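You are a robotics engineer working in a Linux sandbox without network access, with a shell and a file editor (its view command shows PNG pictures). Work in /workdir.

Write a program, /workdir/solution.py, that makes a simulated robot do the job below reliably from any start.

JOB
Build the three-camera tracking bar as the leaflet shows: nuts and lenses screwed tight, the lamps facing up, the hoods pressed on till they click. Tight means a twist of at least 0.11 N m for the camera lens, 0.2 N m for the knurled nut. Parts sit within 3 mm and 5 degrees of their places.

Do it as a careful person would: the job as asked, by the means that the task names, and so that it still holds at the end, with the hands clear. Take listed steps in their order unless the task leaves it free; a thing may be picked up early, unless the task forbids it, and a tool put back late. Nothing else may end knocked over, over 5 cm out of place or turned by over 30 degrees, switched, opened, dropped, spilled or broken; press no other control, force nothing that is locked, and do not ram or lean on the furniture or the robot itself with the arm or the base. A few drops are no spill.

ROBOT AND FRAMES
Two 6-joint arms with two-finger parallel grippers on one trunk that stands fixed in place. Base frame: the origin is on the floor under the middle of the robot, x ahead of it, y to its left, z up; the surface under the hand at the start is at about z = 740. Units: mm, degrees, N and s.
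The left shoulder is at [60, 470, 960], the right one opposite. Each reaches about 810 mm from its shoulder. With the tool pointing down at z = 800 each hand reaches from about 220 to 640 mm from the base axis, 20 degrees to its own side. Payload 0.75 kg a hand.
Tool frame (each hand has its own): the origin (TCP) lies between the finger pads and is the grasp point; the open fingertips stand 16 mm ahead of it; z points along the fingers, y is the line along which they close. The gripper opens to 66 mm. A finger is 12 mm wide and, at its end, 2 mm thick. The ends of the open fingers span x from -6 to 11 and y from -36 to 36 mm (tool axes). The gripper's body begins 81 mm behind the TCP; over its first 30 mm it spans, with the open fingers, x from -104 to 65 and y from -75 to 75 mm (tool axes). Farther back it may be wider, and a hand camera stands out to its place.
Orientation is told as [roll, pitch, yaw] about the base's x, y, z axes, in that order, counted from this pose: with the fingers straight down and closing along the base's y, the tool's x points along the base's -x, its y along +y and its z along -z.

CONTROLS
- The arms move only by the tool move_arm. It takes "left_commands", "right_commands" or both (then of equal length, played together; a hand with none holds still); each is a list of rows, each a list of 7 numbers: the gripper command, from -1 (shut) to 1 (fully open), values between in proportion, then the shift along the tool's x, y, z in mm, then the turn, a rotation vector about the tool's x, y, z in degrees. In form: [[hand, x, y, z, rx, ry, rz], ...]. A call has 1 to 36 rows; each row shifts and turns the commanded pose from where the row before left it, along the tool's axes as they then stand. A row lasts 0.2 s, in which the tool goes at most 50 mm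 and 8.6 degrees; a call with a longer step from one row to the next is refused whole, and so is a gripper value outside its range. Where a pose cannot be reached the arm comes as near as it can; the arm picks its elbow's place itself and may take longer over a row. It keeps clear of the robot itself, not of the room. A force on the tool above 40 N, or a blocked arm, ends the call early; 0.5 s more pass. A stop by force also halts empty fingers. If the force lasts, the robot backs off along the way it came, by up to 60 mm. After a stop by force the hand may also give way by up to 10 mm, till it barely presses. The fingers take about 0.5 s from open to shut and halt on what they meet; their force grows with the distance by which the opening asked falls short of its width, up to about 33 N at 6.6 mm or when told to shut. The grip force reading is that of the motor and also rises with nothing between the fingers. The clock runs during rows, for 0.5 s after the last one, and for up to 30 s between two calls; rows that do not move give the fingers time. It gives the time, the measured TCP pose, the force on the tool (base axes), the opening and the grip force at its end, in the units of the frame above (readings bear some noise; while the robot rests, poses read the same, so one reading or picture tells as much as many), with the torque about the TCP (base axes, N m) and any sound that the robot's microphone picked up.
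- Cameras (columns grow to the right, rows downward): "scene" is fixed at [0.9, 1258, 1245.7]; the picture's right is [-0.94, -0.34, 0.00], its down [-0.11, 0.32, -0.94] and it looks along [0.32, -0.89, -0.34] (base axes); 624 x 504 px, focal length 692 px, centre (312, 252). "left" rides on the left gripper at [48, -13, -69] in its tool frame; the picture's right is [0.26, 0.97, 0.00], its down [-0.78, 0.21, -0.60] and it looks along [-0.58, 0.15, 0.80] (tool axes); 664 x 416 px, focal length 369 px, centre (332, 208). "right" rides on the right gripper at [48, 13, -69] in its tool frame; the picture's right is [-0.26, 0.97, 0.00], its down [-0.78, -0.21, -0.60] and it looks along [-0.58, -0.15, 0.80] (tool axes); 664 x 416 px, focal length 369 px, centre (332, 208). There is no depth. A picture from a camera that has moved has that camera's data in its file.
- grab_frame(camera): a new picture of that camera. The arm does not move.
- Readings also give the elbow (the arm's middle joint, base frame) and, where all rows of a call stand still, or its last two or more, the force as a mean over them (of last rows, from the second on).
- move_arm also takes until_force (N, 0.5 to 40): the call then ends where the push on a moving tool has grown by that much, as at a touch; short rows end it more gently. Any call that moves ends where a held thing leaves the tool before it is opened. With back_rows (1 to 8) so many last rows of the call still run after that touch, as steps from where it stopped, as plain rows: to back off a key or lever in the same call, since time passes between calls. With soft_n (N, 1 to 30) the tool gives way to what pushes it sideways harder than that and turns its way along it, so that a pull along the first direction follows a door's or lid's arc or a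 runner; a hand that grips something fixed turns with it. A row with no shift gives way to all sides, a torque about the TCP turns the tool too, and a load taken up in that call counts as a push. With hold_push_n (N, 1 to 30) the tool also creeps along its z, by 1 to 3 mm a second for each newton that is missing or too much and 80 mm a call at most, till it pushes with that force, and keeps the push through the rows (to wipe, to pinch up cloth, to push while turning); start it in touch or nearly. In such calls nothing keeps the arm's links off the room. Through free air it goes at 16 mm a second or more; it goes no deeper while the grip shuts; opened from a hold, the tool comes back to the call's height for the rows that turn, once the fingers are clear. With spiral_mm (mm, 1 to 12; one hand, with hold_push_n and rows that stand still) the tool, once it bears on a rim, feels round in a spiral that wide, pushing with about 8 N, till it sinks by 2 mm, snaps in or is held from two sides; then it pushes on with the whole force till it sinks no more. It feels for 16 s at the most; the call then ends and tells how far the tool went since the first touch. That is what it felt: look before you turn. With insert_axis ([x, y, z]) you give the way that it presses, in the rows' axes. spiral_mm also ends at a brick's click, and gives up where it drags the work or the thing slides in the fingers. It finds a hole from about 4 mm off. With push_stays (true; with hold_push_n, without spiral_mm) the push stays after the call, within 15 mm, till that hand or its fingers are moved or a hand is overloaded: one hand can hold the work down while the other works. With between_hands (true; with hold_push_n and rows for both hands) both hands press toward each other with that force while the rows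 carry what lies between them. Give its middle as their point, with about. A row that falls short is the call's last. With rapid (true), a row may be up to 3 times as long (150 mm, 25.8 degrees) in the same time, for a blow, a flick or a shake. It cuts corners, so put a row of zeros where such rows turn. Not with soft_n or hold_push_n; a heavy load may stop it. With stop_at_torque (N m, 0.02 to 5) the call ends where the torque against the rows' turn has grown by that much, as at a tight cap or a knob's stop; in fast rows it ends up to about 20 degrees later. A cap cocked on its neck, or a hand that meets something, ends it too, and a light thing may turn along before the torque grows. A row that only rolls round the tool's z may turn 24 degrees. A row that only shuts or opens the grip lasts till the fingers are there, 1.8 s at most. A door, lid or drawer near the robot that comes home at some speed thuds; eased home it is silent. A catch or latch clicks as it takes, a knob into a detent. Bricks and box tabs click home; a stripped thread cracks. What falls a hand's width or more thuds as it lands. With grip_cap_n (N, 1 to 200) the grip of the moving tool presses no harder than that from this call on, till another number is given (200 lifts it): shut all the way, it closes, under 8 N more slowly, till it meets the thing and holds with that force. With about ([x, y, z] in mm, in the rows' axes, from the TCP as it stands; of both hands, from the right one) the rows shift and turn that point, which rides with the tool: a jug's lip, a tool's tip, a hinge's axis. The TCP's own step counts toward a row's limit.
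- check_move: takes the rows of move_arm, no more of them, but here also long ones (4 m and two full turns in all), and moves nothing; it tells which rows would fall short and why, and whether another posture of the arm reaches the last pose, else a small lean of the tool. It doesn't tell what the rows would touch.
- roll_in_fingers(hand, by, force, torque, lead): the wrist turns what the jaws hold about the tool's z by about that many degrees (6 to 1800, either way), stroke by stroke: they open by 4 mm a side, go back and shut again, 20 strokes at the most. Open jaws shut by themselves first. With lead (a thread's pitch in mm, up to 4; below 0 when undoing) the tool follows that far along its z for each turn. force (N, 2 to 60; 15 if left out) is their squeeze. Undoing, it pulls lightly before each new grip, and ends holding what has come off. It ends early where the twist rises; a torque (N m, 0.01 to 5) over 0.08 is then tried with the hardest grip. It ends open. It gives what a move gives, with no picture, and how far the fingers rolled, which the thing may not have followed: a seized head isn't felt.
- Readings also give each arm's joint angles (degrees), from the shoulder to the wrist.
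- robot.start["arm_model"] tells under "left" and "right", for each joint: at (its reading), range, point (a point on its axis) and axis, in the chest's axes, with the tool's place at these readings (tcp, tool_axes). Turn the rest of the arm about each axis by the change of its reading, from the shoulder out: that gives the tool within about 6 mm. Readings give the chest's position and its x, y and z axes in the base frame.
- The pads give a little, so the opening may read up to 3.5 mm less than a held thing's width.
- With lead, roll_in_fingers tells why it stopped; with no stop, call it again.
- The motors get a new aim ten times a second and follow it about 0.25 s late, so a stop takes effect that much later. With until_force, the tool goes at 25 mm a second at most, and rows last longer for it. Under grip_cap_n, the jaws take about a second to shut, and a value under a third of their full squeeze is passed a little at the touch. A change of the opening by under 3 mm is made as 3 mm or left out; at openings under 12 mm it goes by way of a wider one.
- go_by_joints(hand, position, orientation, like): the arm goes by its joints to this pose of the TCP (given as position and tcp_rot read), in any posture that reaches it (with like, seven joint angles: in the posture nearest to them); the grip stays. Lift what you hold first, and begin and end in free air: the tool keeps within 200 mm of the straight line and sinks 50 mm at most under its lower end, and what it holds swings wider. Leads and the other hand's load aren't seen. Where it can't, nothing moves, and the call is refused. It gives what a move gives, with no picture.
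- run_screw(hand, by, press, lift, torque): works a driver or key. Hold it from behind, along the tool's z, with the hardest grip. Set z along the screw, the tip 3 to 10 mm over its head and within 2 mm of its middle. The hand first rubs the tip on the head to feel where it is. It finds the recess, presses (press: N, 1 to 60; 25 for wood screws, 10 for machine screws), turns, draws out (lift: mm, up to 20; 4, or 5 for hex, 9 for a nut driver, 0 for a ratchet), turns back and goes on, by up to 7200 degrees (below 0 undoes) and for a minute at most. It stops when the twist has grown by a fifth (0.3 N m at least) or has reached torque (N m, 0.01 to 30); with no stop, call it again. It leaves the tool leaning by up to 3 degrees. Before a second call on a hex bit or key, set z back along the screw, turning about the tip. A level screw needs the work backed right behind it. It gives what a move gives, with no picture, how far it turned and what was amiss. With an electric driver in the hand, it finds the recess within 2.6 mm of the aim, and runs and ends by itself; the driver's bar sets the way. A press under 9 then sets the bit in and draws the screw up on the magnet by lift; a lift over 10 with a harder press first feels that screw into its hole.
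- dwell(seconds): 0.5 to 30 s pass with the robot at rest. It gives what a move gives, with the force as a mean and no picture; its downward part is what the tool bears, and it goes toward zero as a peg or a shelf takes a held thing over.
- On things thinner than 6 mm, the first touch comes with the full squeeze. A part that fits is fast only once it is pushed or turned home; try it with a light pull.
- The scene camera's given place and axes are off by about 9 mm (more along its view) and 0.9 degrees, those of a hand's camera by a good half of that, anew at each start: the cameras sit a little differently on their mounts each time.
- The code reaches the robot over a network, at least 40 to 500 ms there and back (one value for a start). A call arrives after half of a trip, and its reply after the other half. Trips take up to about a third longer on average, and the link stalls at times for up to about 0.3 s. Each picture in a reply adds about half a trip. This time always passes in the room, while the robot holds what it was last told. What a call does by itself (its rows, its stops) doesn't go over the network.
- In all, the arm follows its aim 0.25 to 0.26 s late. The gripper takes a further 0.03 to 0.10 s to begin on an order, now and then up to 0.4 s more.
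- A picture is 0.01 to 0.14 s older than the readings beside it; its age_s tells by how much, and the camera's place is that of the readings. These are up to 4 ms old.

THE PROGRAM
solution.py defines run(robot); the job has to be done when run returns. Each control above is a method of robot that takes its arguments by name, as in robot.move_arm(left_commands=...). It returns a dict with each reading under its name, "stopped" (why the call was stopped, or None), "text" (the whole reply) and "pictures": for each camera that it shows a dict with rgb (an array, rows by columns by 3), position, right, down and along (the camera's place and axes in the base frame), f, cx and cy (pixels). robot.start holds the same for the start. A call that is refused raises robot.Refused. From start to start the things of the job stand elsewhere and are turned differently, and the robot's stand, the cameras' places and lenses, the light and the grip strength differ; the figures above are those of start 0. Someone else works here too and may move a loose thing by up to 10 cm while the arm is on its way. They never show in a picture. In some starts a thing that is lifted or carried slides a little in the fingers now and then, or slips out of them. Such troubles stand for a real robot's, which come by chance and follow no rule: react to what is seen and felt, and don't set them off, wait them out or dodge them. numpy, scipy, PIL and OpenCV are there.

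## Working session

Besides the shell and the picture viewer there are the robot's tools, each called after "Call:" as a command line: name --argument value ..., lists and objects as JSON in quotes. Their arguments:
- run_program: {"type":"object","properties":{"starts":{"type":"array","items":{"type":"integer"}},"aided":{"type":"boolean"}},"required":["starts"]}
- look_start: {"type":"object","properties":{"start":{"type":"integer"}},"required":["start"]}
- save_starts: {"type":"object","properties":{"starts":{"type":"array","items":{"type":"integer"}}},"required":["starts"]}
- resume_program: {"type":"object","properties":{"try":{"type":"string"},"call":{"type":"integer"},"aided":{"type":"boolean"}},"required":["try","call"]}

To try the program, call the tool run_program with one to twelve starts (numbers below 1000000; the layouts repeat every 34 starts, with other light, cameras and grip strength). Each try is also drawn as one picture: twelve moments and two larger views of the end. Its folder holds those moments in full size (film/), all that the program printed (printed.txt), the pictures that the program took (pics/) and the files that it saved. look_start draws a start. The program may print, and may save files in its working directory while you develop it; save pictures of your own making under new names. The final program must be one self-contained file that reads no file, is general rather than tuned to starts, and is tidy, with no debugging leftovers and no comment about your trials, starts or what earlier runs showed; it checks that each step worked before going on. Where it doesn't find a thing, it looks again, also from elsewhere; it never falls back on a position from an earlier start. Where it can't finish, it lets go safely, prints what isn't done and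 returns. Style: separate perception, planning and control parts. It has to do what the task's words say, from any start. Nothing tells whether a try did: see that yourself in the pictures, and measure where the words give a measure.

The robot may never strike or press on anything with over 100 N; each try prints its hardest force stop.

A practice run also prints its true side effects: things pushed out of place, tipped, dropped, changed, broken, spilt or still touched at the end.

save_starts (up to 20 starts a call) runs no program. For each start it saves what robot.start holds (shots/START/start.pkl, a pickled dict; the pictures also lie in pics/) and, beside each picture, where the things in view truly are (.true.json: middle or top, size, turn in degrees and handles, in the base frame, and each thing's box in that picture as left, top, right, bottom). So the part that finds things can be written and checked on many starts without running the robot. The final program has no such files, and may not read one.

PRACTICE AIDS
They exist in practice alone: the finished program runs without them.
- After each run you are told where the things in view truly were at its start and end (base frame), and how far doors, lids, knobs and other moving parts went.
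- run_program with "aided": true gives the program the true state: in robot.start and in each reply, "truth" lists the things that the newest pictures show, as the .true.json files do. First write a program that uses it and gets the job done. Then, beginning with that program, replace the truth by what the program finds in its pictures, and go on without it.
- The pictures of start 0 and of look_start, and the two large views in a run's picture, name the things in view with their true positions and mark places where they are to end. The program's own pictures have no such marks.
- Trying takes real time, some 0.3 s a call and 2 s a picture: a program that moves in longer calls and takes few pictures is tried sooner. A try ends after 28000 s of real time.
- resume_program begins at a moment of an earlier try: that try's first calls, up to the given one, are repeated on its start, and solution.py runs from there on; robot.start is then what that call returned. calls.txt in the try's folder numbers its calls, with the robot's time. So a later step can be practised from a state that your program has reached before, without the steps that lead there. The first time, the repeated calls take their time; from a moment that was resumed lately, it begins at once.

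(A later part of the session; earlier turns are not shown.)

```bash
cd /workdir; sed -n 218,262p runs/034_start39/out.txt | cut -c1-200; echo; grep -n "FASTEN nut" runs/034_start60/out.txt; awk '/FASTEN nut/{c++} c>=2' runs/034_start60/out.txt | grep -v "== call\|look [0-9]* . $" | cut -c1-220 | head -70
```

```text
      sink True [81.6  0.  54.7] [80.8 -0.1 52.5] [80.8 -0.6 51.4] F [-3.9  3.5  3.4]
      press 4 [80.8 -0.6 51.4] -> [80.8 -0.6 51.4] F [ 5.6 -4.9  6.7]
    look 342 l chassis s0.95 [436.9  37.4 747.7] y89.9 t0.3 |T [443.0, 38.0, 770.0] y-90.0 t0 ; nut s0.95 [437.4 118.1 799.8] y30.2 t1.1 |T [443.0, 118.0, 799.0] y-57.0 t0
         rel [80.7 -0.3 51.7] tilt 1.4 yaw 0.00 T [80.   0.2] 51.0 held [ 1.9  0.  18.2] open 25.9
    look 346 l chassis s0.79 [436.5  37.5 747.2] y89.9 t0.1 |T [443.0, 38.0, 770.0] y-90.0 t0 ; nut s0.93 [437.1 118.1 800.6] y30.1 t0.0 |T [443.0, 118.0, 799.0] y-57.0 t0
         rel [80.6 -0.5 52.8] tilt 0.1 yaw 0.00 T [80.   0.1] 51.0
== call 346 t 687 real 1048 step nut x1 missing []
  FASTEN nut 80.0
    look 348 l chassis s0.82 [436.9  38.9 746.1] y90.0 t0.9 |T [443.0, 38.0, 770.0] y-90.0 t0 ; nut s0.96 [436.8 119.8 800.2] y30.1 t0.0 |T [443.0, 118.0, 799.0] y-57.0 t0
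         rel [81.1 -0.6 53.3] tilt 0.9 yaw -0.00 T [80. -0.] 51.0
      settle 3 calls [ 0.2 -0.   0.2]
      close [80.8 -4.7 67.2] -> [77.5 -4.  67.1] 25.3
      press 3 [77.5 -4.  67.1] -> [77.2 -3.8 66.4] F [-6.3  3.8  8.3]
      stroke 159 stop False twist 0.10 [78.8 -4.1 62.4] F [ 1.  -1.7  6.5] 23.8
      settle 3 calls [0.7 0.3 0.7]
      close [81.1 -5.1 67.7] -> [79.7 -2.8 68.1] 26.1
      press 3 [79.7 -2.8 68.1] -> [79.7 -2.8 67.9] F [ 3.9 -4.1  7.3]
      stroke 160 stop False twist 0.12 [79.6 -2.9 66.7] F [ 3.1 -2.4  3.9] 26.1
      settle 3 calls [-0.5  1.7  0. ]
      close [82.5 -4.  67.1] -> [80.4 -2.7 67.3] 25.6
      press 3 [80.4 -2.7 67.3] -> [80.3 -2.7 67. ] F [ 2.4 -2.8  8.2]
      stroke 160 stop False twist 0.14 [79.8 -2.3 65.3] F [-2.4  1.8  3.7] 25.3
      settle 3 calls [-0.1  0.4 -0.3]
      close [81.4 -5.  66.8] -> [79.1 -3.6 66.7] 26.1
      press 3 [79.1 -3.6 66.7] -> [79.  -3.7 66.6] F [-0.7  1.3  9.3]
      stroke 159 stop False twist 0.14 [79.5 -3.7 64.1] F [-4.7  3.3  4.8] 26.1
      settle 3 calls [ 0.9  0.1 -1.6]
      close [81.1 -6.  65.4] -> [79.4 -3.5 65.3] 25.9
      press 3 [79.4 -3.5 65.3] -> [79.3 -3.5 65.1] F [-1.   0.3  7.2]
      stroke 159 stop False twist 0.14 [79.6 -3.7 63. ] F [-1.9  1.1  2.8] 25.5
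      settle 3 calls [0.8 0.5 0.2]
      close [81.5 -5.9 67.2] -> [79.7 -3.8 67.4] 26.1
      press 3 [79.7 -3.8 67.4] -> [79.7 -3.7 67.3] F [-4.   2.8  3.2]
      stroke 160 stop False twist 0.16 [79.8 -3.6 65.8] F [-0.5 -0.7  3.7] 26.1
      settle 0 calls [-0.7 -0.2 -0.9]
      close [80.7 -4.7 66.1] -> [80.1 -3.2 66. ] 25.9
      press 3 [80.1 -3.2 66. ] -> [80.1 -3.2 65.8] F [ 0.  -1.   6.1]
      stroke 159 stop False twist 0.32 [79.3 -5.3 64.4] F [ 2.3 -4.   0.8] 25.9
      settle 1 calls [-0.5 -0.6 -1.9]
      close [80.4 -4.8 65.1] -> [80.1 -3.5 65.2] 25.6
      press 3 [80.1 -3.5 65.2] -> [80.1 -3.5 65. ] F [ 0.7 -2.   6.9]
      !! 417 [] stopped in row 9 (left hand): the held thing left the tool; the commanded pose is now the measured o
      stroke -29 stop True twist -0.11 [85.  10.4 62.2] F [-1.4  1.4  2.1] 0.0
  SETBACK <run_path>.Setback: the nut is not seen on the bar
== call 431 t 875 real 1388 step nut x1 missing []

173:  FASTEN nut 80.0
230:  FASTEN nut -80.0
275:  FASTEN nut -80.0
297:  FASTEN nut -80.0
  FASTEN nut -80.0
    look 387 r chassis s1.00 [430.6 -31.8 748.2] y91.9 t0.7 |T [433.0, -33.0, 770.0] y-88.0 t0 ; nut s0.98 [ 432.9 -111.7  800.6] y-15.6 t0.0 |T [435.0, -113.0, 799.0] y60.0 t0
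         rel [-80.   1.  52.] tilt 0.7 yaw -0.00 T [-80.    0.7] 51.0
      settle 3 calls [ 0.7  0.2 -2.6]
      close [-78.6   0.4  62.7] -> [-79.1   0.2  61.9] 24.0
      press 3 [-79.1   0.2  61.9] -> [-79.    0.2  61.8] F [ 4.2  3.3 10.2]
      !! 396 [] stopped in row 14 (right hand): the torque grew by the amount asked; the commanded pose is now the m
      stroke 55 stop True twist -0.17 [-79.    0.6  60.8] F [0.8 0.2 0.7] 23.8
      settle 3 calls [-0.8 -0.5 -1.1]
      close [-79.8   3.7  64.2] -> [-79.9   3.3  64.5] 25.5
      press 3 [-79.9   3.3  64.5] -> [-79.9   3.3  64.4] F [-5.6 -5.4  7.5]
      tighten 0.00 idle [0.14 0.15 0.13 0.1  0.16 0.14 0.13 0.13 0.18] net [0.0, -0.01, -0.02, -0.0, -0.01, -0.02, -0.02, 0.02, -0.04] [25.5, 25.5, 25.5, 25.5, 25.5, 25.5, 25.5, 25.5, 25.5] [-78.3   3.4  64.4]
      settle 1 calls [-0.1  0.4 -0.1]
      close [-78.2   1.2  65.2] -> [-78.8   0.6  65.5] 26.0
      press 3 [-78.8   0.6  65.5] -> [-78.8   0.6  65.5] F [-6.3 -5.4  5.4]
      stroke 160 stop False twist 0.13 [-78.7   0.6  63.5] F [-1.6 -2.6  1.3] 26.0
      settle 1 calls [0.2 0.1 0.3]
      close [-78.5   0.7  65.6] -> [-78.8   0.4  65.7] 25.3
      press 3 [-78.8   0.4  65.7] -> [-78.8   0.4  65.7] F [3.3 2.9 4.5]
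      stroke 160 stop False twist 0.11 [-78.7   0.6  64. ] F [1.7 0.7 2.3] 25.3
      settle 1 calls [ 0.7 -0.2 -1. ]
      close [-78.9   0.2  64.4] -> [-78.6  -0.2  64.5] 26.2
      press 3 [-78.6  -0.2  64.5] -> [-78.6  -0.2  64.5] F [3.3 2.7 8.2]
      stroke 160 stop False twist 0.10 [-78.    0.3  62.5] F [-0.4 -1.6  3.5] 26.0
      settle 2 calls [ 0.2  0.6 -1.8]
      close [-78.    0.8  63.5] -> [-79.1   1.4  63.9] 26.0
      press 3 [-79.1   1.4  63.9] -> [-79.1   1.4  63.8] F [3.6 4.  7.2]
      stroke 160 stop False twist 0.14 [-79.2   0.7  62.1] F [3.4 2.1 5.2] 25.5
      settle 0 calls [-0.2  0.4 -2.5]
      close [-77.8   0.9  62.9] -> [-78.2  -0.3  63. ] 26.2
      press 3 [-78.2  -0.3  63. ] -> [-78.2  -0.3  62.9] F [-0.5 -0.9  6.3]
      stroke 159 stop False twist 0.12 [-77.8   0.3  61.3] F [2.3 2.  2.1] 26.2
      settle 2 calls [ 0.2 -0.1 -0.4]
      close [-78.4   0.6  65. ] -> [-78.5  -0.1  65.8] 25.7
      press 3 [-78.5  -0.1  65.8] -> [-78.4  -0.4  65.4] F [5.  4.6 6.6]
      stroke 159 stop False twist 0.18 [-77.4   0.6  64.1] F [-0.5 -1.1  3.1] 25.5
      settle 2 calls [ 0.1 -0.3 -0.2]
      close [-78.5   0.7  65.1] -> [-78.5   0.5  65.4] 26.0
      press 3 [-78.5   0.5  65.4] -> [-78.5   0.5  65.3] F [-2.9 -1.5  4.6]
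      !! 477 [] stopped in row 10 (right hand): the held thing left the tool; the commanded pose is now the measured
      stroke -6 stop True twist 0.02 [-89.1   6.2  62. ] F [-0.4 -1.   3.6] 2.0
      settle 3 calls [-0.4 -0.3  0.5]
      close [-76.8   6.9  65.7] -> [-72.4   9.6  66.7] 18.3
  SETBACK <run_path>.Setback: the fingers did not close on the nut as they should
  FASTEN nut -80.0
    look 490 r chassis s0.82 [415.5 -39.5 748.5] y87.7 t0.6 |T [418.0, -31.0, 770.0] y-93.0 t0 ; nut(stale) s0.98 [ 430.7 -107.3  796.5] y-17.7 t0.0 |T [414.0, -111.0, 792.0] y39.0 t0
         rel [-66.9 -17.6  48. ] tilt 0.5 yaw 0.00 T [-80.1   0.8] 44.0
  SETBACK <run_path>.Setback: the nut is not seen where it should be
    + new nut s0.00 [ 407.1 -108.9  798.8] y87.7 t0.1 |T [414.0, -111.0, 792.0] y39.0 t0
  MOVE right chassis [415.5 -39.5 748.5] lean 0 twist 0.0 yaw 88 -> drag [437.  -40.  748.5] yaw -270
    look 494 r chassis s0.79 [416.1 -35.3 749.6] y87.3 t0.4 |T [418.0, -31.0, 770.0] y-93.0 t0
      settle 2 calls [-0.  -0.3 -1.1]
      sink True [-187.    -0.2   39.1] F [-3.7 -3.8  1.2]
    taken open 57.6 off [ 0.2 -0.4  1. ] F [-6.1 -5.7  2.2]
  MOVE right nut [ 412.3 -113.8  794.7] lean 0 twist 0 yaw 46 -> ('slot', -80.0) [ 432.2 -110.8  799.8] yaw 0
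    look 509 r nut(stale) s0.00 [ 412.3 -113.8  794.7] y90.9 t0.0 |T [433.0, -112.0, 792.0] y43.0 t0
  SETBACK <run_path>.Setback: the nut is not seen where it should be
    + new nut s0.00 [ 425.9 -115.   797.2] y91.2 t0.0 |T [433.0, -112.0, 792.0] y43.0 t0
  FASTEN nut -80.0
    look 513 r chassis s0.93 [429.6 -30.5 748.3] y91.4 t0.9 |T [432.0, -32.0, 770.0] y-89.0 t0 ; nut s0.89 [ 430.7 -110.4  793.9] y91.8 t0.1 |T [433.0, -112.0, 792.0] y43.0 t0
         rel [-79.9   1.3  45.2] tilt 0.8 yaw -0.00 T [-80.    0.9] 44.0
      settle 3 calls [ 0.7  0.1 -0.2]
      close [-78.5   0.5  65.2] -> [-78.1  -1.   66.2] 25.5
      press 3 [-78.1  -1.   66.2] -> [-78.1  -1.1  66.1] F [4.1 3.  7.8]
      !! 522 [] stopped in row 6 (right hand): the held thing left the tool; the commanded pose is now the measured 
      stroke -76 stop True twist 0.02 [-95.2 -10.4  63.1] F [ 0.6 -0.1 -0.1] 0.0
      settle 3 calls [-1.3 -1.1 -1.8]
      close [-82.2  14.1  63.3] -> [-81.   14.8  63.5] 25.3
      press 3 [-81.   14.8  63.5] -> [-80.9  14.7  63.4] F [ 1.  -0.4  6. ]
      tighten 0.36 idle [0.13 0.07 0.13 0.07 0.1  0.09 0.14 0.09 0.11] net [0.29, 0.36, 0.41] [25.3, 25.3, 25.5] [-81.2  14.2  63.2]
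```

```bash
cd /workdir; show(){ echo "--- $1 $2"; grep -n -B$3 -A$4 "SETBACK.*$2" runs/034_start$1/out.txt | cut -c1-210; }; show 39 "hood" 6 0;  show 39 "passed its limit" 8 0; show 52 hood 6 0; show 64 hood 6 0; show 65 "passed its limit" 8 10
```

```text
--- 39 hood
766-== call 1167 t 2376 real 3548 step hood x2 missing []
767-  FASTEN hood 0.0
768-    look 1170 l chassis s0.91 [440.3  44.  746.6] y89.9 t0.4 |T [447.0, 42.0, 770.0] y-91.0 t0 ; hood s0.98 [439.5  43.6 803.6] y-0.5 t0.5 |T [446.0, 41.0, 803.0] y-146.0 t0
769-         rel [-0.1  1.1 47.1] tilt 0.3 yaw 0.00 T [-1.  1.] 45.0
770-      settle 3 calls [ 9.4  6.9 -3.5]
771-      close [  4.3 -10.7  72.4] -> [-2.6 -2.3 75. ] 37.9
772:  SETBACK <run_path>.Setback: the fingers did not close on the hood as they should
773-== call 1178 t 2402 real 3596 step hood x2 missing []
774-  FASTEN hood 0.0
775-    look 1180 l chassis s0.84 [440.2  44.2 746.6] y89.8 t0.5 |T [447.0, 42.0, 770.0] y-91.0 t0 ; hood(stale) s0.98 [439.5  43.6 803.6] y-0.5 t0.5 |T [439.0, 37.0, 808.0] y-145.0 t13
776-         rel [-0.4  1.2 47.1] tilt 0.1 yaw -0.00 T [-5.  8.] 43.0
777:  SETBACK <run_path>.Setback: the hood is not seen where it should be
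--- 39 passed its limit
843-    taken open 53.1 off [-0.1 -1.6  0.8] F [4.4 0.4 0. ]
844-    look 1269 r chassis s0.97 [440.2  47.  746.5] y89.7 t0.6 |T [447.0, 42.0, 770.0] y-91.0 t0 ; hood s0.89 [436.9  43.5 845. ] y16.0 t0.7 |T [439.0, 39.0, 807.0] y-145.0 t12
845-         rel [-3.3  2.4 88.7] tilt 0.7 yaw 0.00 T [-3.  8.] 43.0 held [12.8  0.3 34.5] open 53.1
846-      !! 1271 ['heard: snap'] 
847-      settle 5 calls [3.3 3.6 8.8]
848-    look 1275 r chassis s0.86 [439.8  44.6 746.8] y89.6 t0.6 |T [447.0, 42.0, 770.0] y-91.0 t0 ; hood s0.91 [442.8  50.7 837.9] y15.1 t1.8 |T [449.0, 49.0, 838.0] y168.0 t1
849-         rel [ 6.1 -3.2 81.2] tilt 2.3 yaw -0.00 T [ 7. -2.] 79.0 held [ 9.4  0.2 23. ] open 53.1
850-      !! 1276 [] stopped in row 6 (right hand): the force on the tool passed its limit at 40 N (the readings are from
851:  SETBACK <run_path>.Setback: stopped in row 6 (right hand): the force on the tool passed its limit at 40 N (the readings are from after the stop); the commanded pose is now the measured one
--- 52 hood
640-== call 1046 t 2166 real 3347 step hood x2 missing []
641-  FASTEN hood 0.0
642-    look 1049 l chassis s0.93 [435.3  39.7 747.6] y90.4 t0.3 |T [440.0, 36.0, 770.0] y-90.0 t0 ; hood s0.98 [434.9  39.4 804. ] y15.9 t0.5 |T [440.0, 35.0, 803.0] y23.0 t0
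643-         rel [-0.2  0.3 46.6] tilt 0.7 yaw -0.00 T [-1.  0.] 45.0
644-      settle 3 calls [-14.3 -14.7   3.3]
645-      close [-17.5  12.2  78.3] -> [-17.4  12.3  78.8] 64.8
646:  SETBACK <run_path>.Setback: the fingers did not close on the hood as they should
--- 64 hood
582-== call 974 t 1876 real 3017 step hood x2 missing []
583-  FASTEN hood 0.0
584-    look 977 l chassis s0.96 [437.3  39.9 746.4] y91.5 t0.6 |T [436.0, 38.0, 770.0] y-89.0 t0 ; hood s0.99 [436.5  40.2 804.1] y16.1 t0.6 |T [435.0, 38.0, 803.0] y46.0 t0
585-         rel [ 0.6  1.3 47.8] tilt 0.1 yaw 0.00 T [0. 1.] 45.0
586-      settle 3 calls [-13.7 -14.4   5.6]
587-      close [-16.2  13.3  81.7] -> [-16.2  13.2  81.7] 65.4
588:  SETBACK <run_path>.Setback: the fingers did not close on the hood as they should
--- 65 passed its limit
443-      press 3 [163.9   0.8  69.4] -> [163.6   0.9  68.8] F [-2.8  0.3  4.9]
444-      tighten 0.30 idle [0.12 0.16 0.11 0.05 0.05 0.08 0.06 0.05 0.1 ] net [0.2, 0.24, 0.45] [26.5, 26.5, 26.5] [163.8   1.   68.8]
445-    look 767 l chassis s0.88 [436.9  39.8 747.3] y90.2 t0.7 |T [442.0, 31.0, 770.0] y-91.0 t0 ; lens s0.89 [436.9 200.1 797.4] y-48.2 t0.2 |T [444.0, 191.0, 798.0] y127.0 t0
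446-         rel [160.   -0.3  41.8] tilt 0.6 yaw 0.00 T [160.   -2.6] 41.0
447-== call 767 t 1568 real 2447 step lens x1 missing []
448-  MOVE left lens [596.5 397.2 750.5] lean -30 twist 0 yaw -79 -> down [601.8 400.  759.6] yaw 20
449-    look 770 l lens s0.75 [600.6 399.8 751. ] y-79.3 t90.2 |T [609.0, 386.0, 754.0] y-170.0 t90
450-      !! 771 [] stopped in row 2 (left hand): the force on the tool passed its limit at 40 N (the readings are from 
451:  SETBACK <run_path>.Setback: stopped in row 2 (left hand): the force on the tool passed its limit at 40 N (the readings are from after the stop); the commanded pose is now the measured one
452-== call 771 t 1580 real 2457 step lens x1 missing []
453-  MOVE left lens [600.6 399.8 751. ] lean -20 twist 0 yaw -79 -> down [601.8 400.  760.8] yaw 20
454-    look 773 l lens s0.99 [597.4 399.8 753.5] y-79.5 t90.0 |T [609.0, 386.0, 754.0] y-170.0 t90
455-      settle 3 calls [ 0.3  0.  -1. ]
456-      sink True [ 353.3 -163.2   26.2] [ 353.1 -161.4   23.7] F [-15.4   4.8   2.1]
457-    taken open 26.6 off [-0.8 -1.6  0.5] F [-14.4   4.8   2.6]
458-    look 782 l lens s1.00 [605.2 398.4 794.2] y19.9 t23.9 |T [614.0, 387.0, 796.0] y-148.0 t24
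459-      press 3 [ 356.3 -159.2    9.5] -> [ 356.4 -159.9    9.1] F [-1.4  1.3  6.9]
460-    look 788 l 
461-== call 788 t 1614 real 2494 step lens x1 missing []
```

```bash
cd /workdir && wc -l src/*.py dev/*.py tools/*.py
```

```text
   117 src/a_geometry.py
    93 src/b_kinematics.py
   346 src/c_vision.py
   165 src/d_parts.py
   152 src/e_finding.py
   196 src/f_world.py
   478 src/g_plan.py
   253 src/h_arm.py
   308 src/i_skills.py
   140 src/j_job.py
    16 dev/an1.py
    57 dev/base.py
    37 dev/dv.py
     5 dev/e.py
   120 dev/exp.py
    73 dev/geo.py
    49 dev/geofit.py
    30 dev/gf.py
   138 dev/hooks.py
    12 dev/k1.py
    15 dev/k2.py
    21 dev/k3.py
     9 dev/k4.py
    45 dev/k5.py
    44 dev/k6.py
     9 dev/k7.py
    14 dev/k8.py
    53 dev/lab.py
    10 dev/plot.py
    43 dev/simplan.py
    23 dev/sv.py
    12 dev/t1.py
    15 dev/t2.py
    18 dev/t3.py
    27 dev/t4.py
    14 dev/t5.py
    53 dev/t6.py
     7 dev/t7.py
    13 dev/t8.py
    10 dev/u1.py
    20 dev/u2.py
    12 dev/u3.py
    23 dev/u4.py
    43 dev/u5.py
    11 dev/v1.py
    25 dev/v2.py
    18 dev/v3.py
    34 dev/v4.py
     6 dev/w1.py
     5 dev/x1.py
    18 dev/x2.py
    17 dev/x3.py
    19 dev/x4.py
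    26 dev/x5.py
     5 dev/x6.py
    24 dev/x7.py
    20 dev/x8.py
    13 dev/x9.py
    13 dev/y1.py
     3 dev/y2.py
    19 dev/y3.py
    21 dev/y4.py
    12 dev/z1.py
     5 dev/z2.py
    60 dev/z3.py
    20 dev/z4.py
    12 dev/z5.py
    11 tools/build.py
    30 tools/layouts.py
    16 tools/montage.py
  3801 total
```

```bash
cd /workdir && cat src/head.txt src/a_geometry.py src/b_kinematics.py src/d_parts.py
```

```text
"""Builds the three-camera tracking bar.

Perception fits edge models of the parts to the hand cameras' pictures and keeps a model of the table.
Planning chooses grasps, places and routes in that model. Control moves the soft arms, corrects them by
sight, and checks each step. The job looks at the model anew before every move, so a part that was moved,
or has slipped, is found again and dealt with like any other.
"""
import copy
import itertools

import cv2
import numpy as np
from scipy import ndimage, optimize
from scipy.spatial.transform import Rotation
import copy
import itertools

import cv2
import numpy as np
from scipy import ndimage, optimize
from scipy.spatial.transform import Rotation


# ======================================================================================
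# Geometry
# ======================================================================================

X, Y, Z = np.eye(3)
TOOL_DOWN = np.diag([-1.0, 1.0, -1.0])


def unit(v):
    v = np.asarray(v, float)
    return v / np.maximum(np.linalg.norm(v, axis=-1, keepdims=True), 1e-12)


def turn(rotvec):
    """Rotation matrix of a rotation vector (radians)."""
    return cv2.Rodrigues(np.asarray(rotvec, float).reshape(3))[0]


def turn_about(axis, degrees):
    return turn(unit(axis) * np.radians(degrees))


def rotvec_of(rotation):
    return Rotation.from_matrix(rotation).as_rotvec()


def turn_between(a, b):
    """Shortest rotation that takes direction a to direction b."""
    a, b = unit(a), unit(b)
    axis = np.cross(a, b)
    return turn(unit(axis) * np.arctan2(np.linalg.norm(axis), a @ b))


def angle_between(a, b):
    return float(np.degrees(np.arccos(np.clip(unit(a) @ unit(b), -1, 1))))


def angle_about(axis, a, b):
    """The turn about a unit axis, in radians, that takes direction a toward direction b."""
    return np.arctan2(np.cross(a, b) @ axis, a @ b - (a @ axis) * (b @ axis))


def wrap(angle, period=360.0):
    return (angle + period / 2) % period - period / 2


def heading(v):
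    return float(np.degrees(np.arctan2(v[1], v[0])))


def level(degrees):
    """Horizontal unit vector with this heading."""
    return np.array([np.cos(np.radians(degrees)), np.sin(np.radians(degrees)), 0.0])


def frame(rotation=None, position=(0, 0, 0)):
    pose = np.eye(4)
    if rotation is not None:
        pose[:3, :3] = rotation
    pose[:3, 3] = position
    return pose


def shift(x=0.0, y=0.0, z=0.0):
    return frame(None, (x, y, z))


def moved(pose, by):
    return frame(pose[:3, :3], pose[:3, 3] + by)


def inverse(pose):
    return frame(pose[:3, :3].T, -pose[:3, :3].T @ pose[:3, 3])


def carry(pose, points):
    return np.asarray(points, float) @ pose[:3, :3].T + pose[:3, 3]


def between(a, b, part):
    """The pose that far on the straight way from a to b."""
    return frame(a[:3, :3] @ turn(part * rotvec_of(a[:3, :3].T @ b[:3, :3])), a[:3, 3] + part * (b[:3, 3] - a[:3, 3]))


def nudge(step):
    """Pose of a six-vector: shift in mm, then rotation vector in radians."""
    return frame(turn(step[3:]), step[:3])


def step_of(pose):
    return np.r_[pose[:3, 3], rotvec_of(pose[:3, :3])]


def adjoint(pose):
    """Takes a small step in the pose's own frame to the frame that the pose is given in."""
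    rotation, (x, y, z) = pose[:3, :3], pose[:3, 3]
    cross = np.array([[0, -z, y], [z, 0, -x], [-y, x, 0]])
    return np.block([[rotation, cross @ rotation], [np.zeros((3, 3)), rotation]])


def spread(mm, degrees):
    """Covariance of a pose from standard deviations along and about its axes."""
    return np.diag(np.r_[np.broadcast_to(mm, 3), np.radians(np.broadcast_to(degrees, 3))] ** 2)


def nearest_rotation(matrix):
    u, _, vt = np.linalg.svd(matrix)
    return u @ vt
from a_geometry import *
# ======================================================================================
# Kinematics
# ======================================================================================

WRIST_TO_TCP = 200.0


class Chain:
    """The six joints of one arm, as the robot describes them. Angles are in radians."""

    def __init__(self, model, chest):
        self.listed = [i for i, axis in enumerate(model["axis"]) if np.any(axis)]
        self.home = self.angles(model["at"])
        self.low, self.high = np.radians(model["range"])[self.listed].T
        self.points = carry(chest, np.array(model["point"])[self.listed])
        self.axes = unit(np.array(model["axis"])[self.listed] @ chest[:3, :3].T)
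        self.tool = chest @ frame(nearest_rotation(np.array(model["tool_axes"]).T), model["tcp"])
        self.shoulder = self.points[1]

    @property
    def handedness(self):
        """1 if the last joint's angle grows as the tool rolls about its z, else -1."""
        return np.sign(self.axes[5] @ self.tool[:3, 2])

    def angles(self, readings):
        return np.radians(readings)[self.listed]

    def pose_and_jacobian(self, joints):
        rotation, position = np.eye(3), np.zeros(3)
        axes, points = np.empty((2, 6, 3))
        for i, angle in enumerate(joints - self.home):
            axes[i], points[i] = rotation @ self.axes[i], rotation @ self.points[i] + position
            rotation = rotation @ turn(self.axes[i] * angle)
            position = points[i] - rotation @ self.points[i]
        pose = frame(rotation, position) @ self.tool
        return pose, np.vstack([np.cross(axes, pose[:3, 3] - points).T, axes.T])

    def pose(self, joints):
        return self.pose_and_jacobian(joints)[0]

    def nearest(self, pose, joints):
        """The joint angles that come nearest to a pose, sought from the given ones."""
        scale = np.repeat([1.0, WRIST_TO_TCP], 3)
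        for _ in range(25):
            now, jacobian = self.pose_and_jacobian(joints)
            miss = scale * np.r_[pose[:3, 3] - now[:3, 3], rotvec_of(pose[:3, :3] @ now[:3, :3].T)]
            if np.linalg.norm(miss) < 0.01:
                break
            jacobian *= scale[:, None]
            step = np.linalg.solve(jacobian.T @ jacobian + 4 * np.eye(6), jacobian.T @ miss)
            joints = joints + step / max(1.0, np.abs(step).max() / 0.4)
        return joints

    def stretch(self, pose):
        """How far the wrist is from the shoulder with the tool at this pose."""
        return float(np.linalg.norm(pose[:3, 3] - WRIST_TO_TCP * pose[:3, 2] - self.shoulder))

    def posture(self, pose):
        """Joint angles for a pose with the elbow up and the wrist bent down, or None."""
        wrist = pose[:3, 3] - WRIST_TO_TCP * pose[:3, 2] - self.shoulder
        upper, fore = self.points[2] - self.points[1], self.points[4] - self.points[2]
        a, b, c = np.linalg.norm([upper, fore, wrist], axis=1)
        if not abs(a - b) < c < a + b:
            return None
        ahead, outward = np.cross(self.axes[1], Z), unit(wrist * (1, 1, 0))
        rise = np.arcsin(wrist[2] / c)
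        upper_rise = rise + np.arccos((a * a + c * c - b * b) / (2 * a * c))
        fore_rise = rise - np.arccos((b * b + c * c - a * a) / (2 * b * c))
        forearm = outward * np.cos(fore_rise) + Z * np.sin(fore_rise)
        joints = self.home.copy()
        joints[0] += angle_about(self.axes[0], ahead, outward)
        joints[1] += np.arctan2(upper[2], upper @ ahead) - upper_rise
        joints[2] += np.arctan2(fore[2], fore @ ahead) - fore_rise - (joints[1] - self.home[1])
        joints[3] = angle_about(forearm, -Z, pose[:3, 2]) * np.sign(self.axes[3] @ fore)
        joints[4] = np.radians(angle_between(forearm, pose[:3, 2]))
        now, jacobian = self.pose_and_jacobian(joints)
        joints[5] = wrap(joints[5] + angle_about(jacobian[3:, 5], now[:3, 0], pose[:3, 0]), 2 * np.pi)
        usable = fore_rise > np.radians(-78) and joints[4] > np.radians(12) and abs(joints[3]) < np.radians(110)
        return self.nearest(pose, joints) if usable and self.allows(joints) else None

    def allows(self, joints, margin=np.radians([9, 2.5, 5, 9, 9, 9])):
        return bool(np.all(joints > self.low + margin) and np.all(joints < self.high - margin))


def orientation(roll, pitch, yaw):
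    """The tool's axes for angles as the robot tells them."""
    return Rotation.from_euler("xyz", (roll, pitch, yaw), degrees=True).as_matrix() @ TOOL_DOWN


def hand_axes(yaw, lean=0.0):
    """Tool axes with the hand camera facing along yaw, and the fingers leaning that way by lean."""
    return turn_about(Z, yaw) @ turn_about(Y, -lean) @ TOOL_DOWN
from c_vision import *
# ======================================================================================
# Perception: the parts' looks and measures (mm; a part's origin is the middle of its foot)
# ======================================================================================

STATIONS = (-160.0, 0.0, 160.0)          # pockets, along the chassis
STUDS = (-80.0, 80.0)
BOARDS = (-116.0, -44.0, 44.0, 116.0)    # green circuit boards


def chassis_shape():
    shape = Shape((RED, 1))
    shape.solid(Box((420.6, 68.6), 3.3, 11))
    shape.solid(Box((420.6, 68.6), 3.3, 15.3), Box((411, 58.8), -1, 99))
    shape.rectangle((420.6, 68.6), 15.3, slope=-1, gap=4)
    shape.rectangle((420.6, 68.6), 3.3, slope=1, gap=4)
    for x in STATIONS:
        shape.solid(Box(41.7, 11, 18.1, (x, 0)), Box(34.2, -1, 99, (x, 0)))
        shape.solid(Box(41.7, 11, 19.7, (x, 0)), Box(37.3, -1, 99, (x, 0)))
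        shape.rectangle(41.7, 19.7, (RED, -1), (x, 0), outline=None)
        shape.rectangle(34.2, 18.1, (RED, 1), (x, 0))
    for x in BOARDS:
        shape.rectangle((32.1, 24.3), 11.6, (GREEN, 1), (x, 0))
    for x in STUDS:
        shape.solid(Cylinder(14, 11, 40.5, (x, 0)))
        shape.solid(Cylinder(8, 11, 59, (x, 0)))
        shape.barrel(8, 46, 58, (LIGHT, 1, FAINT), (x, 0), outline=None)
    return shape


def cover_shape():
    shape, opening = Shape((GLASS, 1), play=0.7), (LIGHT, 1, FAINT)
    shape.solid(Box((410, 57.9), 0, 32.8), *[Cylinder(31.8, -1, 99, (x, 0)) for x in STATIONS])
    shape.rectangle((410, 57.9), 32.8, (ANY, 1, FAINT), slope=-1, gap=4)
    shape.rectangle((410, 57.9), 0, slope=1, gap=4)
    shape.uprights((410, 57.9), 0, 32.8)
    for x in STATIONS:
        shape.solid(Cylinder(46.3, 32.8, 35.4, (x, 0)), Cylinder(44.4, 0, 99, (x, 0)))
        shape.circle(31.8, 32.8, opening, (x, 0), outline=opening, half=NEAR)
        shape.circle(31.8, 29.8, opening, (x, 0), outline=opening, half=FAR)
        shape.circle(46.3, 32.8, (LIGHT, -1, FAINT), (x, 0), half=NEAR)
        shape.circle(44.4, 35.4, (LIGHT, -1, FAINT), (x, 0), outline=None, half=FAR)
    return shape


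def camera_shape():
    shape = Shape((ANY, 1))
    shape.solid(Box(33.6, 0, 28.2))
    shape.solid(Box(31.6, 0, 29.4))
    shape.solid(Cylinder(19.8, 0, 35.8))
    shape.rectangle(33.6, 28.2, (ANY, 1), corner=3, slope=-1)
    shape.rectangle(33.6, 0.2, corner=3, slope=1)
    shape.circle(12.9, 37, (GLASS, 1))
    shape.circle(19.8, 35.8, (ANY, 1), count=24, half=FAR)
    return shape


def nut_shape():
    shape = Shape((ANY, 1))
    shape.solid(Cylinder(27, 5.8, 15.6))
    shape.circle(27, 15.6, (ANY, 1), slope=-1)
    shape.circle(27, 5.8, slope=1)
    shape.circle(8.4, 16, (LIGHT, -1), count=20)
    shape.barrel(27, 6.8, 14.6, count=5)
    return shape


def lens_shape():
    shape, foot = Shape((BLACK, 1)), (BLACK, 1, FAINT)
    shape.solid(Cylinder(27.2, 0.4, 33.9))
    shape.circle(27.2, 0.4, slope=1, outline=foot)
    shape.circle(26.4, 33.9, slope=-1)
    shape.barrel(27.2, 1, 12.7, outline=foot)
    shape.barrel(28.3, 17, 31)
    shape.circle(27.7, 13.9, (LIGHT, 1), slope=100, outline=None)
    shape.circle(27.7, 15.5, (LIGHT, 1), slope=-100, outline=None)
    shape.circle(20.9, 34.3, (BLUE, 1))
    return shape


def tube_shape(cue, outer, inner, height):
    shape = Shape((cue, 1))
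    shape.solid(Cylinder(outer, 0, height), Cylinder(inner, -1, 99))
    shape.circle(outer, height, slope=-1, count=60)
    shape.circle(outer + 0.3, 0, slope=1, count=60)
    shape.barrel(outer, 0, height)
    shape.circle(inner, height, (cue, 1, FAINT), count=48, hole=True)
    shape.circle(inner + 0.8, 0, slope=1, count=48, hole=True)
    return shape


def fingers_shape(opening):
    """The finger tips' outline in the tool frame."""
    shape = Shape((LIGHT, -1))
    for side in (-1, 1):
        far, near = (np.array([x, side * opening / 2, 17.2]) for x in (-0.8, 9.1))
        outer = near + side * 2.17 * Y
        shape.line(far + 0.7 * X, near - 0.7 * X, (0, side, -1), (LIGHT, -1), gap=0.7)
        shape.line(far - Z / 2, far + 40 * np.array([-0.362, side * 0.1, -1]), (1, side, 0), (LIGHT, -1), gap=1.5)
        shape.line(outer - Z / 2, outer + 30 * np.array([0.195, side * 0.428, -1]), (-1, -side * 0.2, -0.3),
                   (LIGHT, -1), gap=1.5)
    return shape


FINGER_HULLS = (np.array([(-0.8, 0, 17.2), (9.1, 0, 17.2), (9.1, 2.2, 17.2), (-0.8, 2.2, 17.2),
                          (-22.5, 6, -43), (20.8, 4, -43), (20.8, 28, -43), (-22.5, 28, -43)]),
                np.array([(x, y, z) for x, z in ((20, -36), (28.5, -47), (28.5, -60), (-20, -60), (-20, -36))
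                          for y in (5, 32)]))
HAND_HULL = np.array(list(itertools.product((-104, 75), (-75, 75), (-55, -300))))


def finger_hulls(tool, opening):
    return [carry(tool, (hull + opening / 2 * Y) * (1, side, 1)) for side in (-1, 1) for hull in FINGER_HULLS]


def red(picture):
    return picture.tints[RED] > 0.12


def green(picture):
    return grown(picture.tints[GREEN] > 0.045, 1)


def slate(picture):
    return (picture.tints[BLUE] > 0.045) & (picture.light < 0.55)


def black(picture):
    return (picture.light < 0.42) & (np.abs(picture.tints).max(0) < 0.07)


def silver(picture):
    return (cv2.GaussianBlur(picture.tints[BLUE], (0, 0), 1) > 0.018) & (picture.light > 0.45)


def bare(picture):
    return (cv2.GaussianBlur(picture.tints[BLUE], (0, 0), 1) < 0.014) & (np.abs(picture.tints).max(0) < 0.05)


class Kind:
    """A kind of part.

    width is what the fingers close on, with their tips at the height tip over its foot. It looks the
    same after a turn by period (0: it is round).
    """

    def __init__(self, name, count, shape, colour, width, height, tip, period=0):
        self.name, self.count, self.shape, self.colour = name, count, shape, colour
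        self.width, self.height, self.tip, self.period = width, height, tip, period
        self.long = period == 180

    def resting(self, place, yaw, tilt=0):
        """The pose of such a part with its middle over this place on the table."""
        rise = (self.width if tilt == 90 else self.height) / 2
        return frame(turn_about(Z, yaw) @ turn_about(Y, tilt), (*place[:2], TABLE + rise)) @ shift(z=-self.height / 2)


CHASSIS = Kind("chassis", 1, chassis_shape(), red, 68.6, 15, 12.5, period=180)
COVER = Kind("cover", 1, cover_shape(), slate, 57.8, 33, 11, period=180)
CAMERA = Kind("camera", 3, camera_shape(), silver, 33.6, 37, 14, period=90)
NUT = Kind("nut", 2, nut_shape(), silver, 26.5, 16, 3)
LENS = Kind("lens", 3, lens_shape(), black, 27.2, 34, 15)
RING = Kind("lamp ring", 3, tube_shape(GREEN, 42.6, 29.5, 10.1), green, 42.6, 10.1, 3)
HOOD = Kind("hood", 3, tube_shape(RED, 54.6, 47.2, 34.8), red, 54.6, 34.8, 14)
SMALL_KINDS = (HOOD, RING, LENS, CAMERA, NUT)
```

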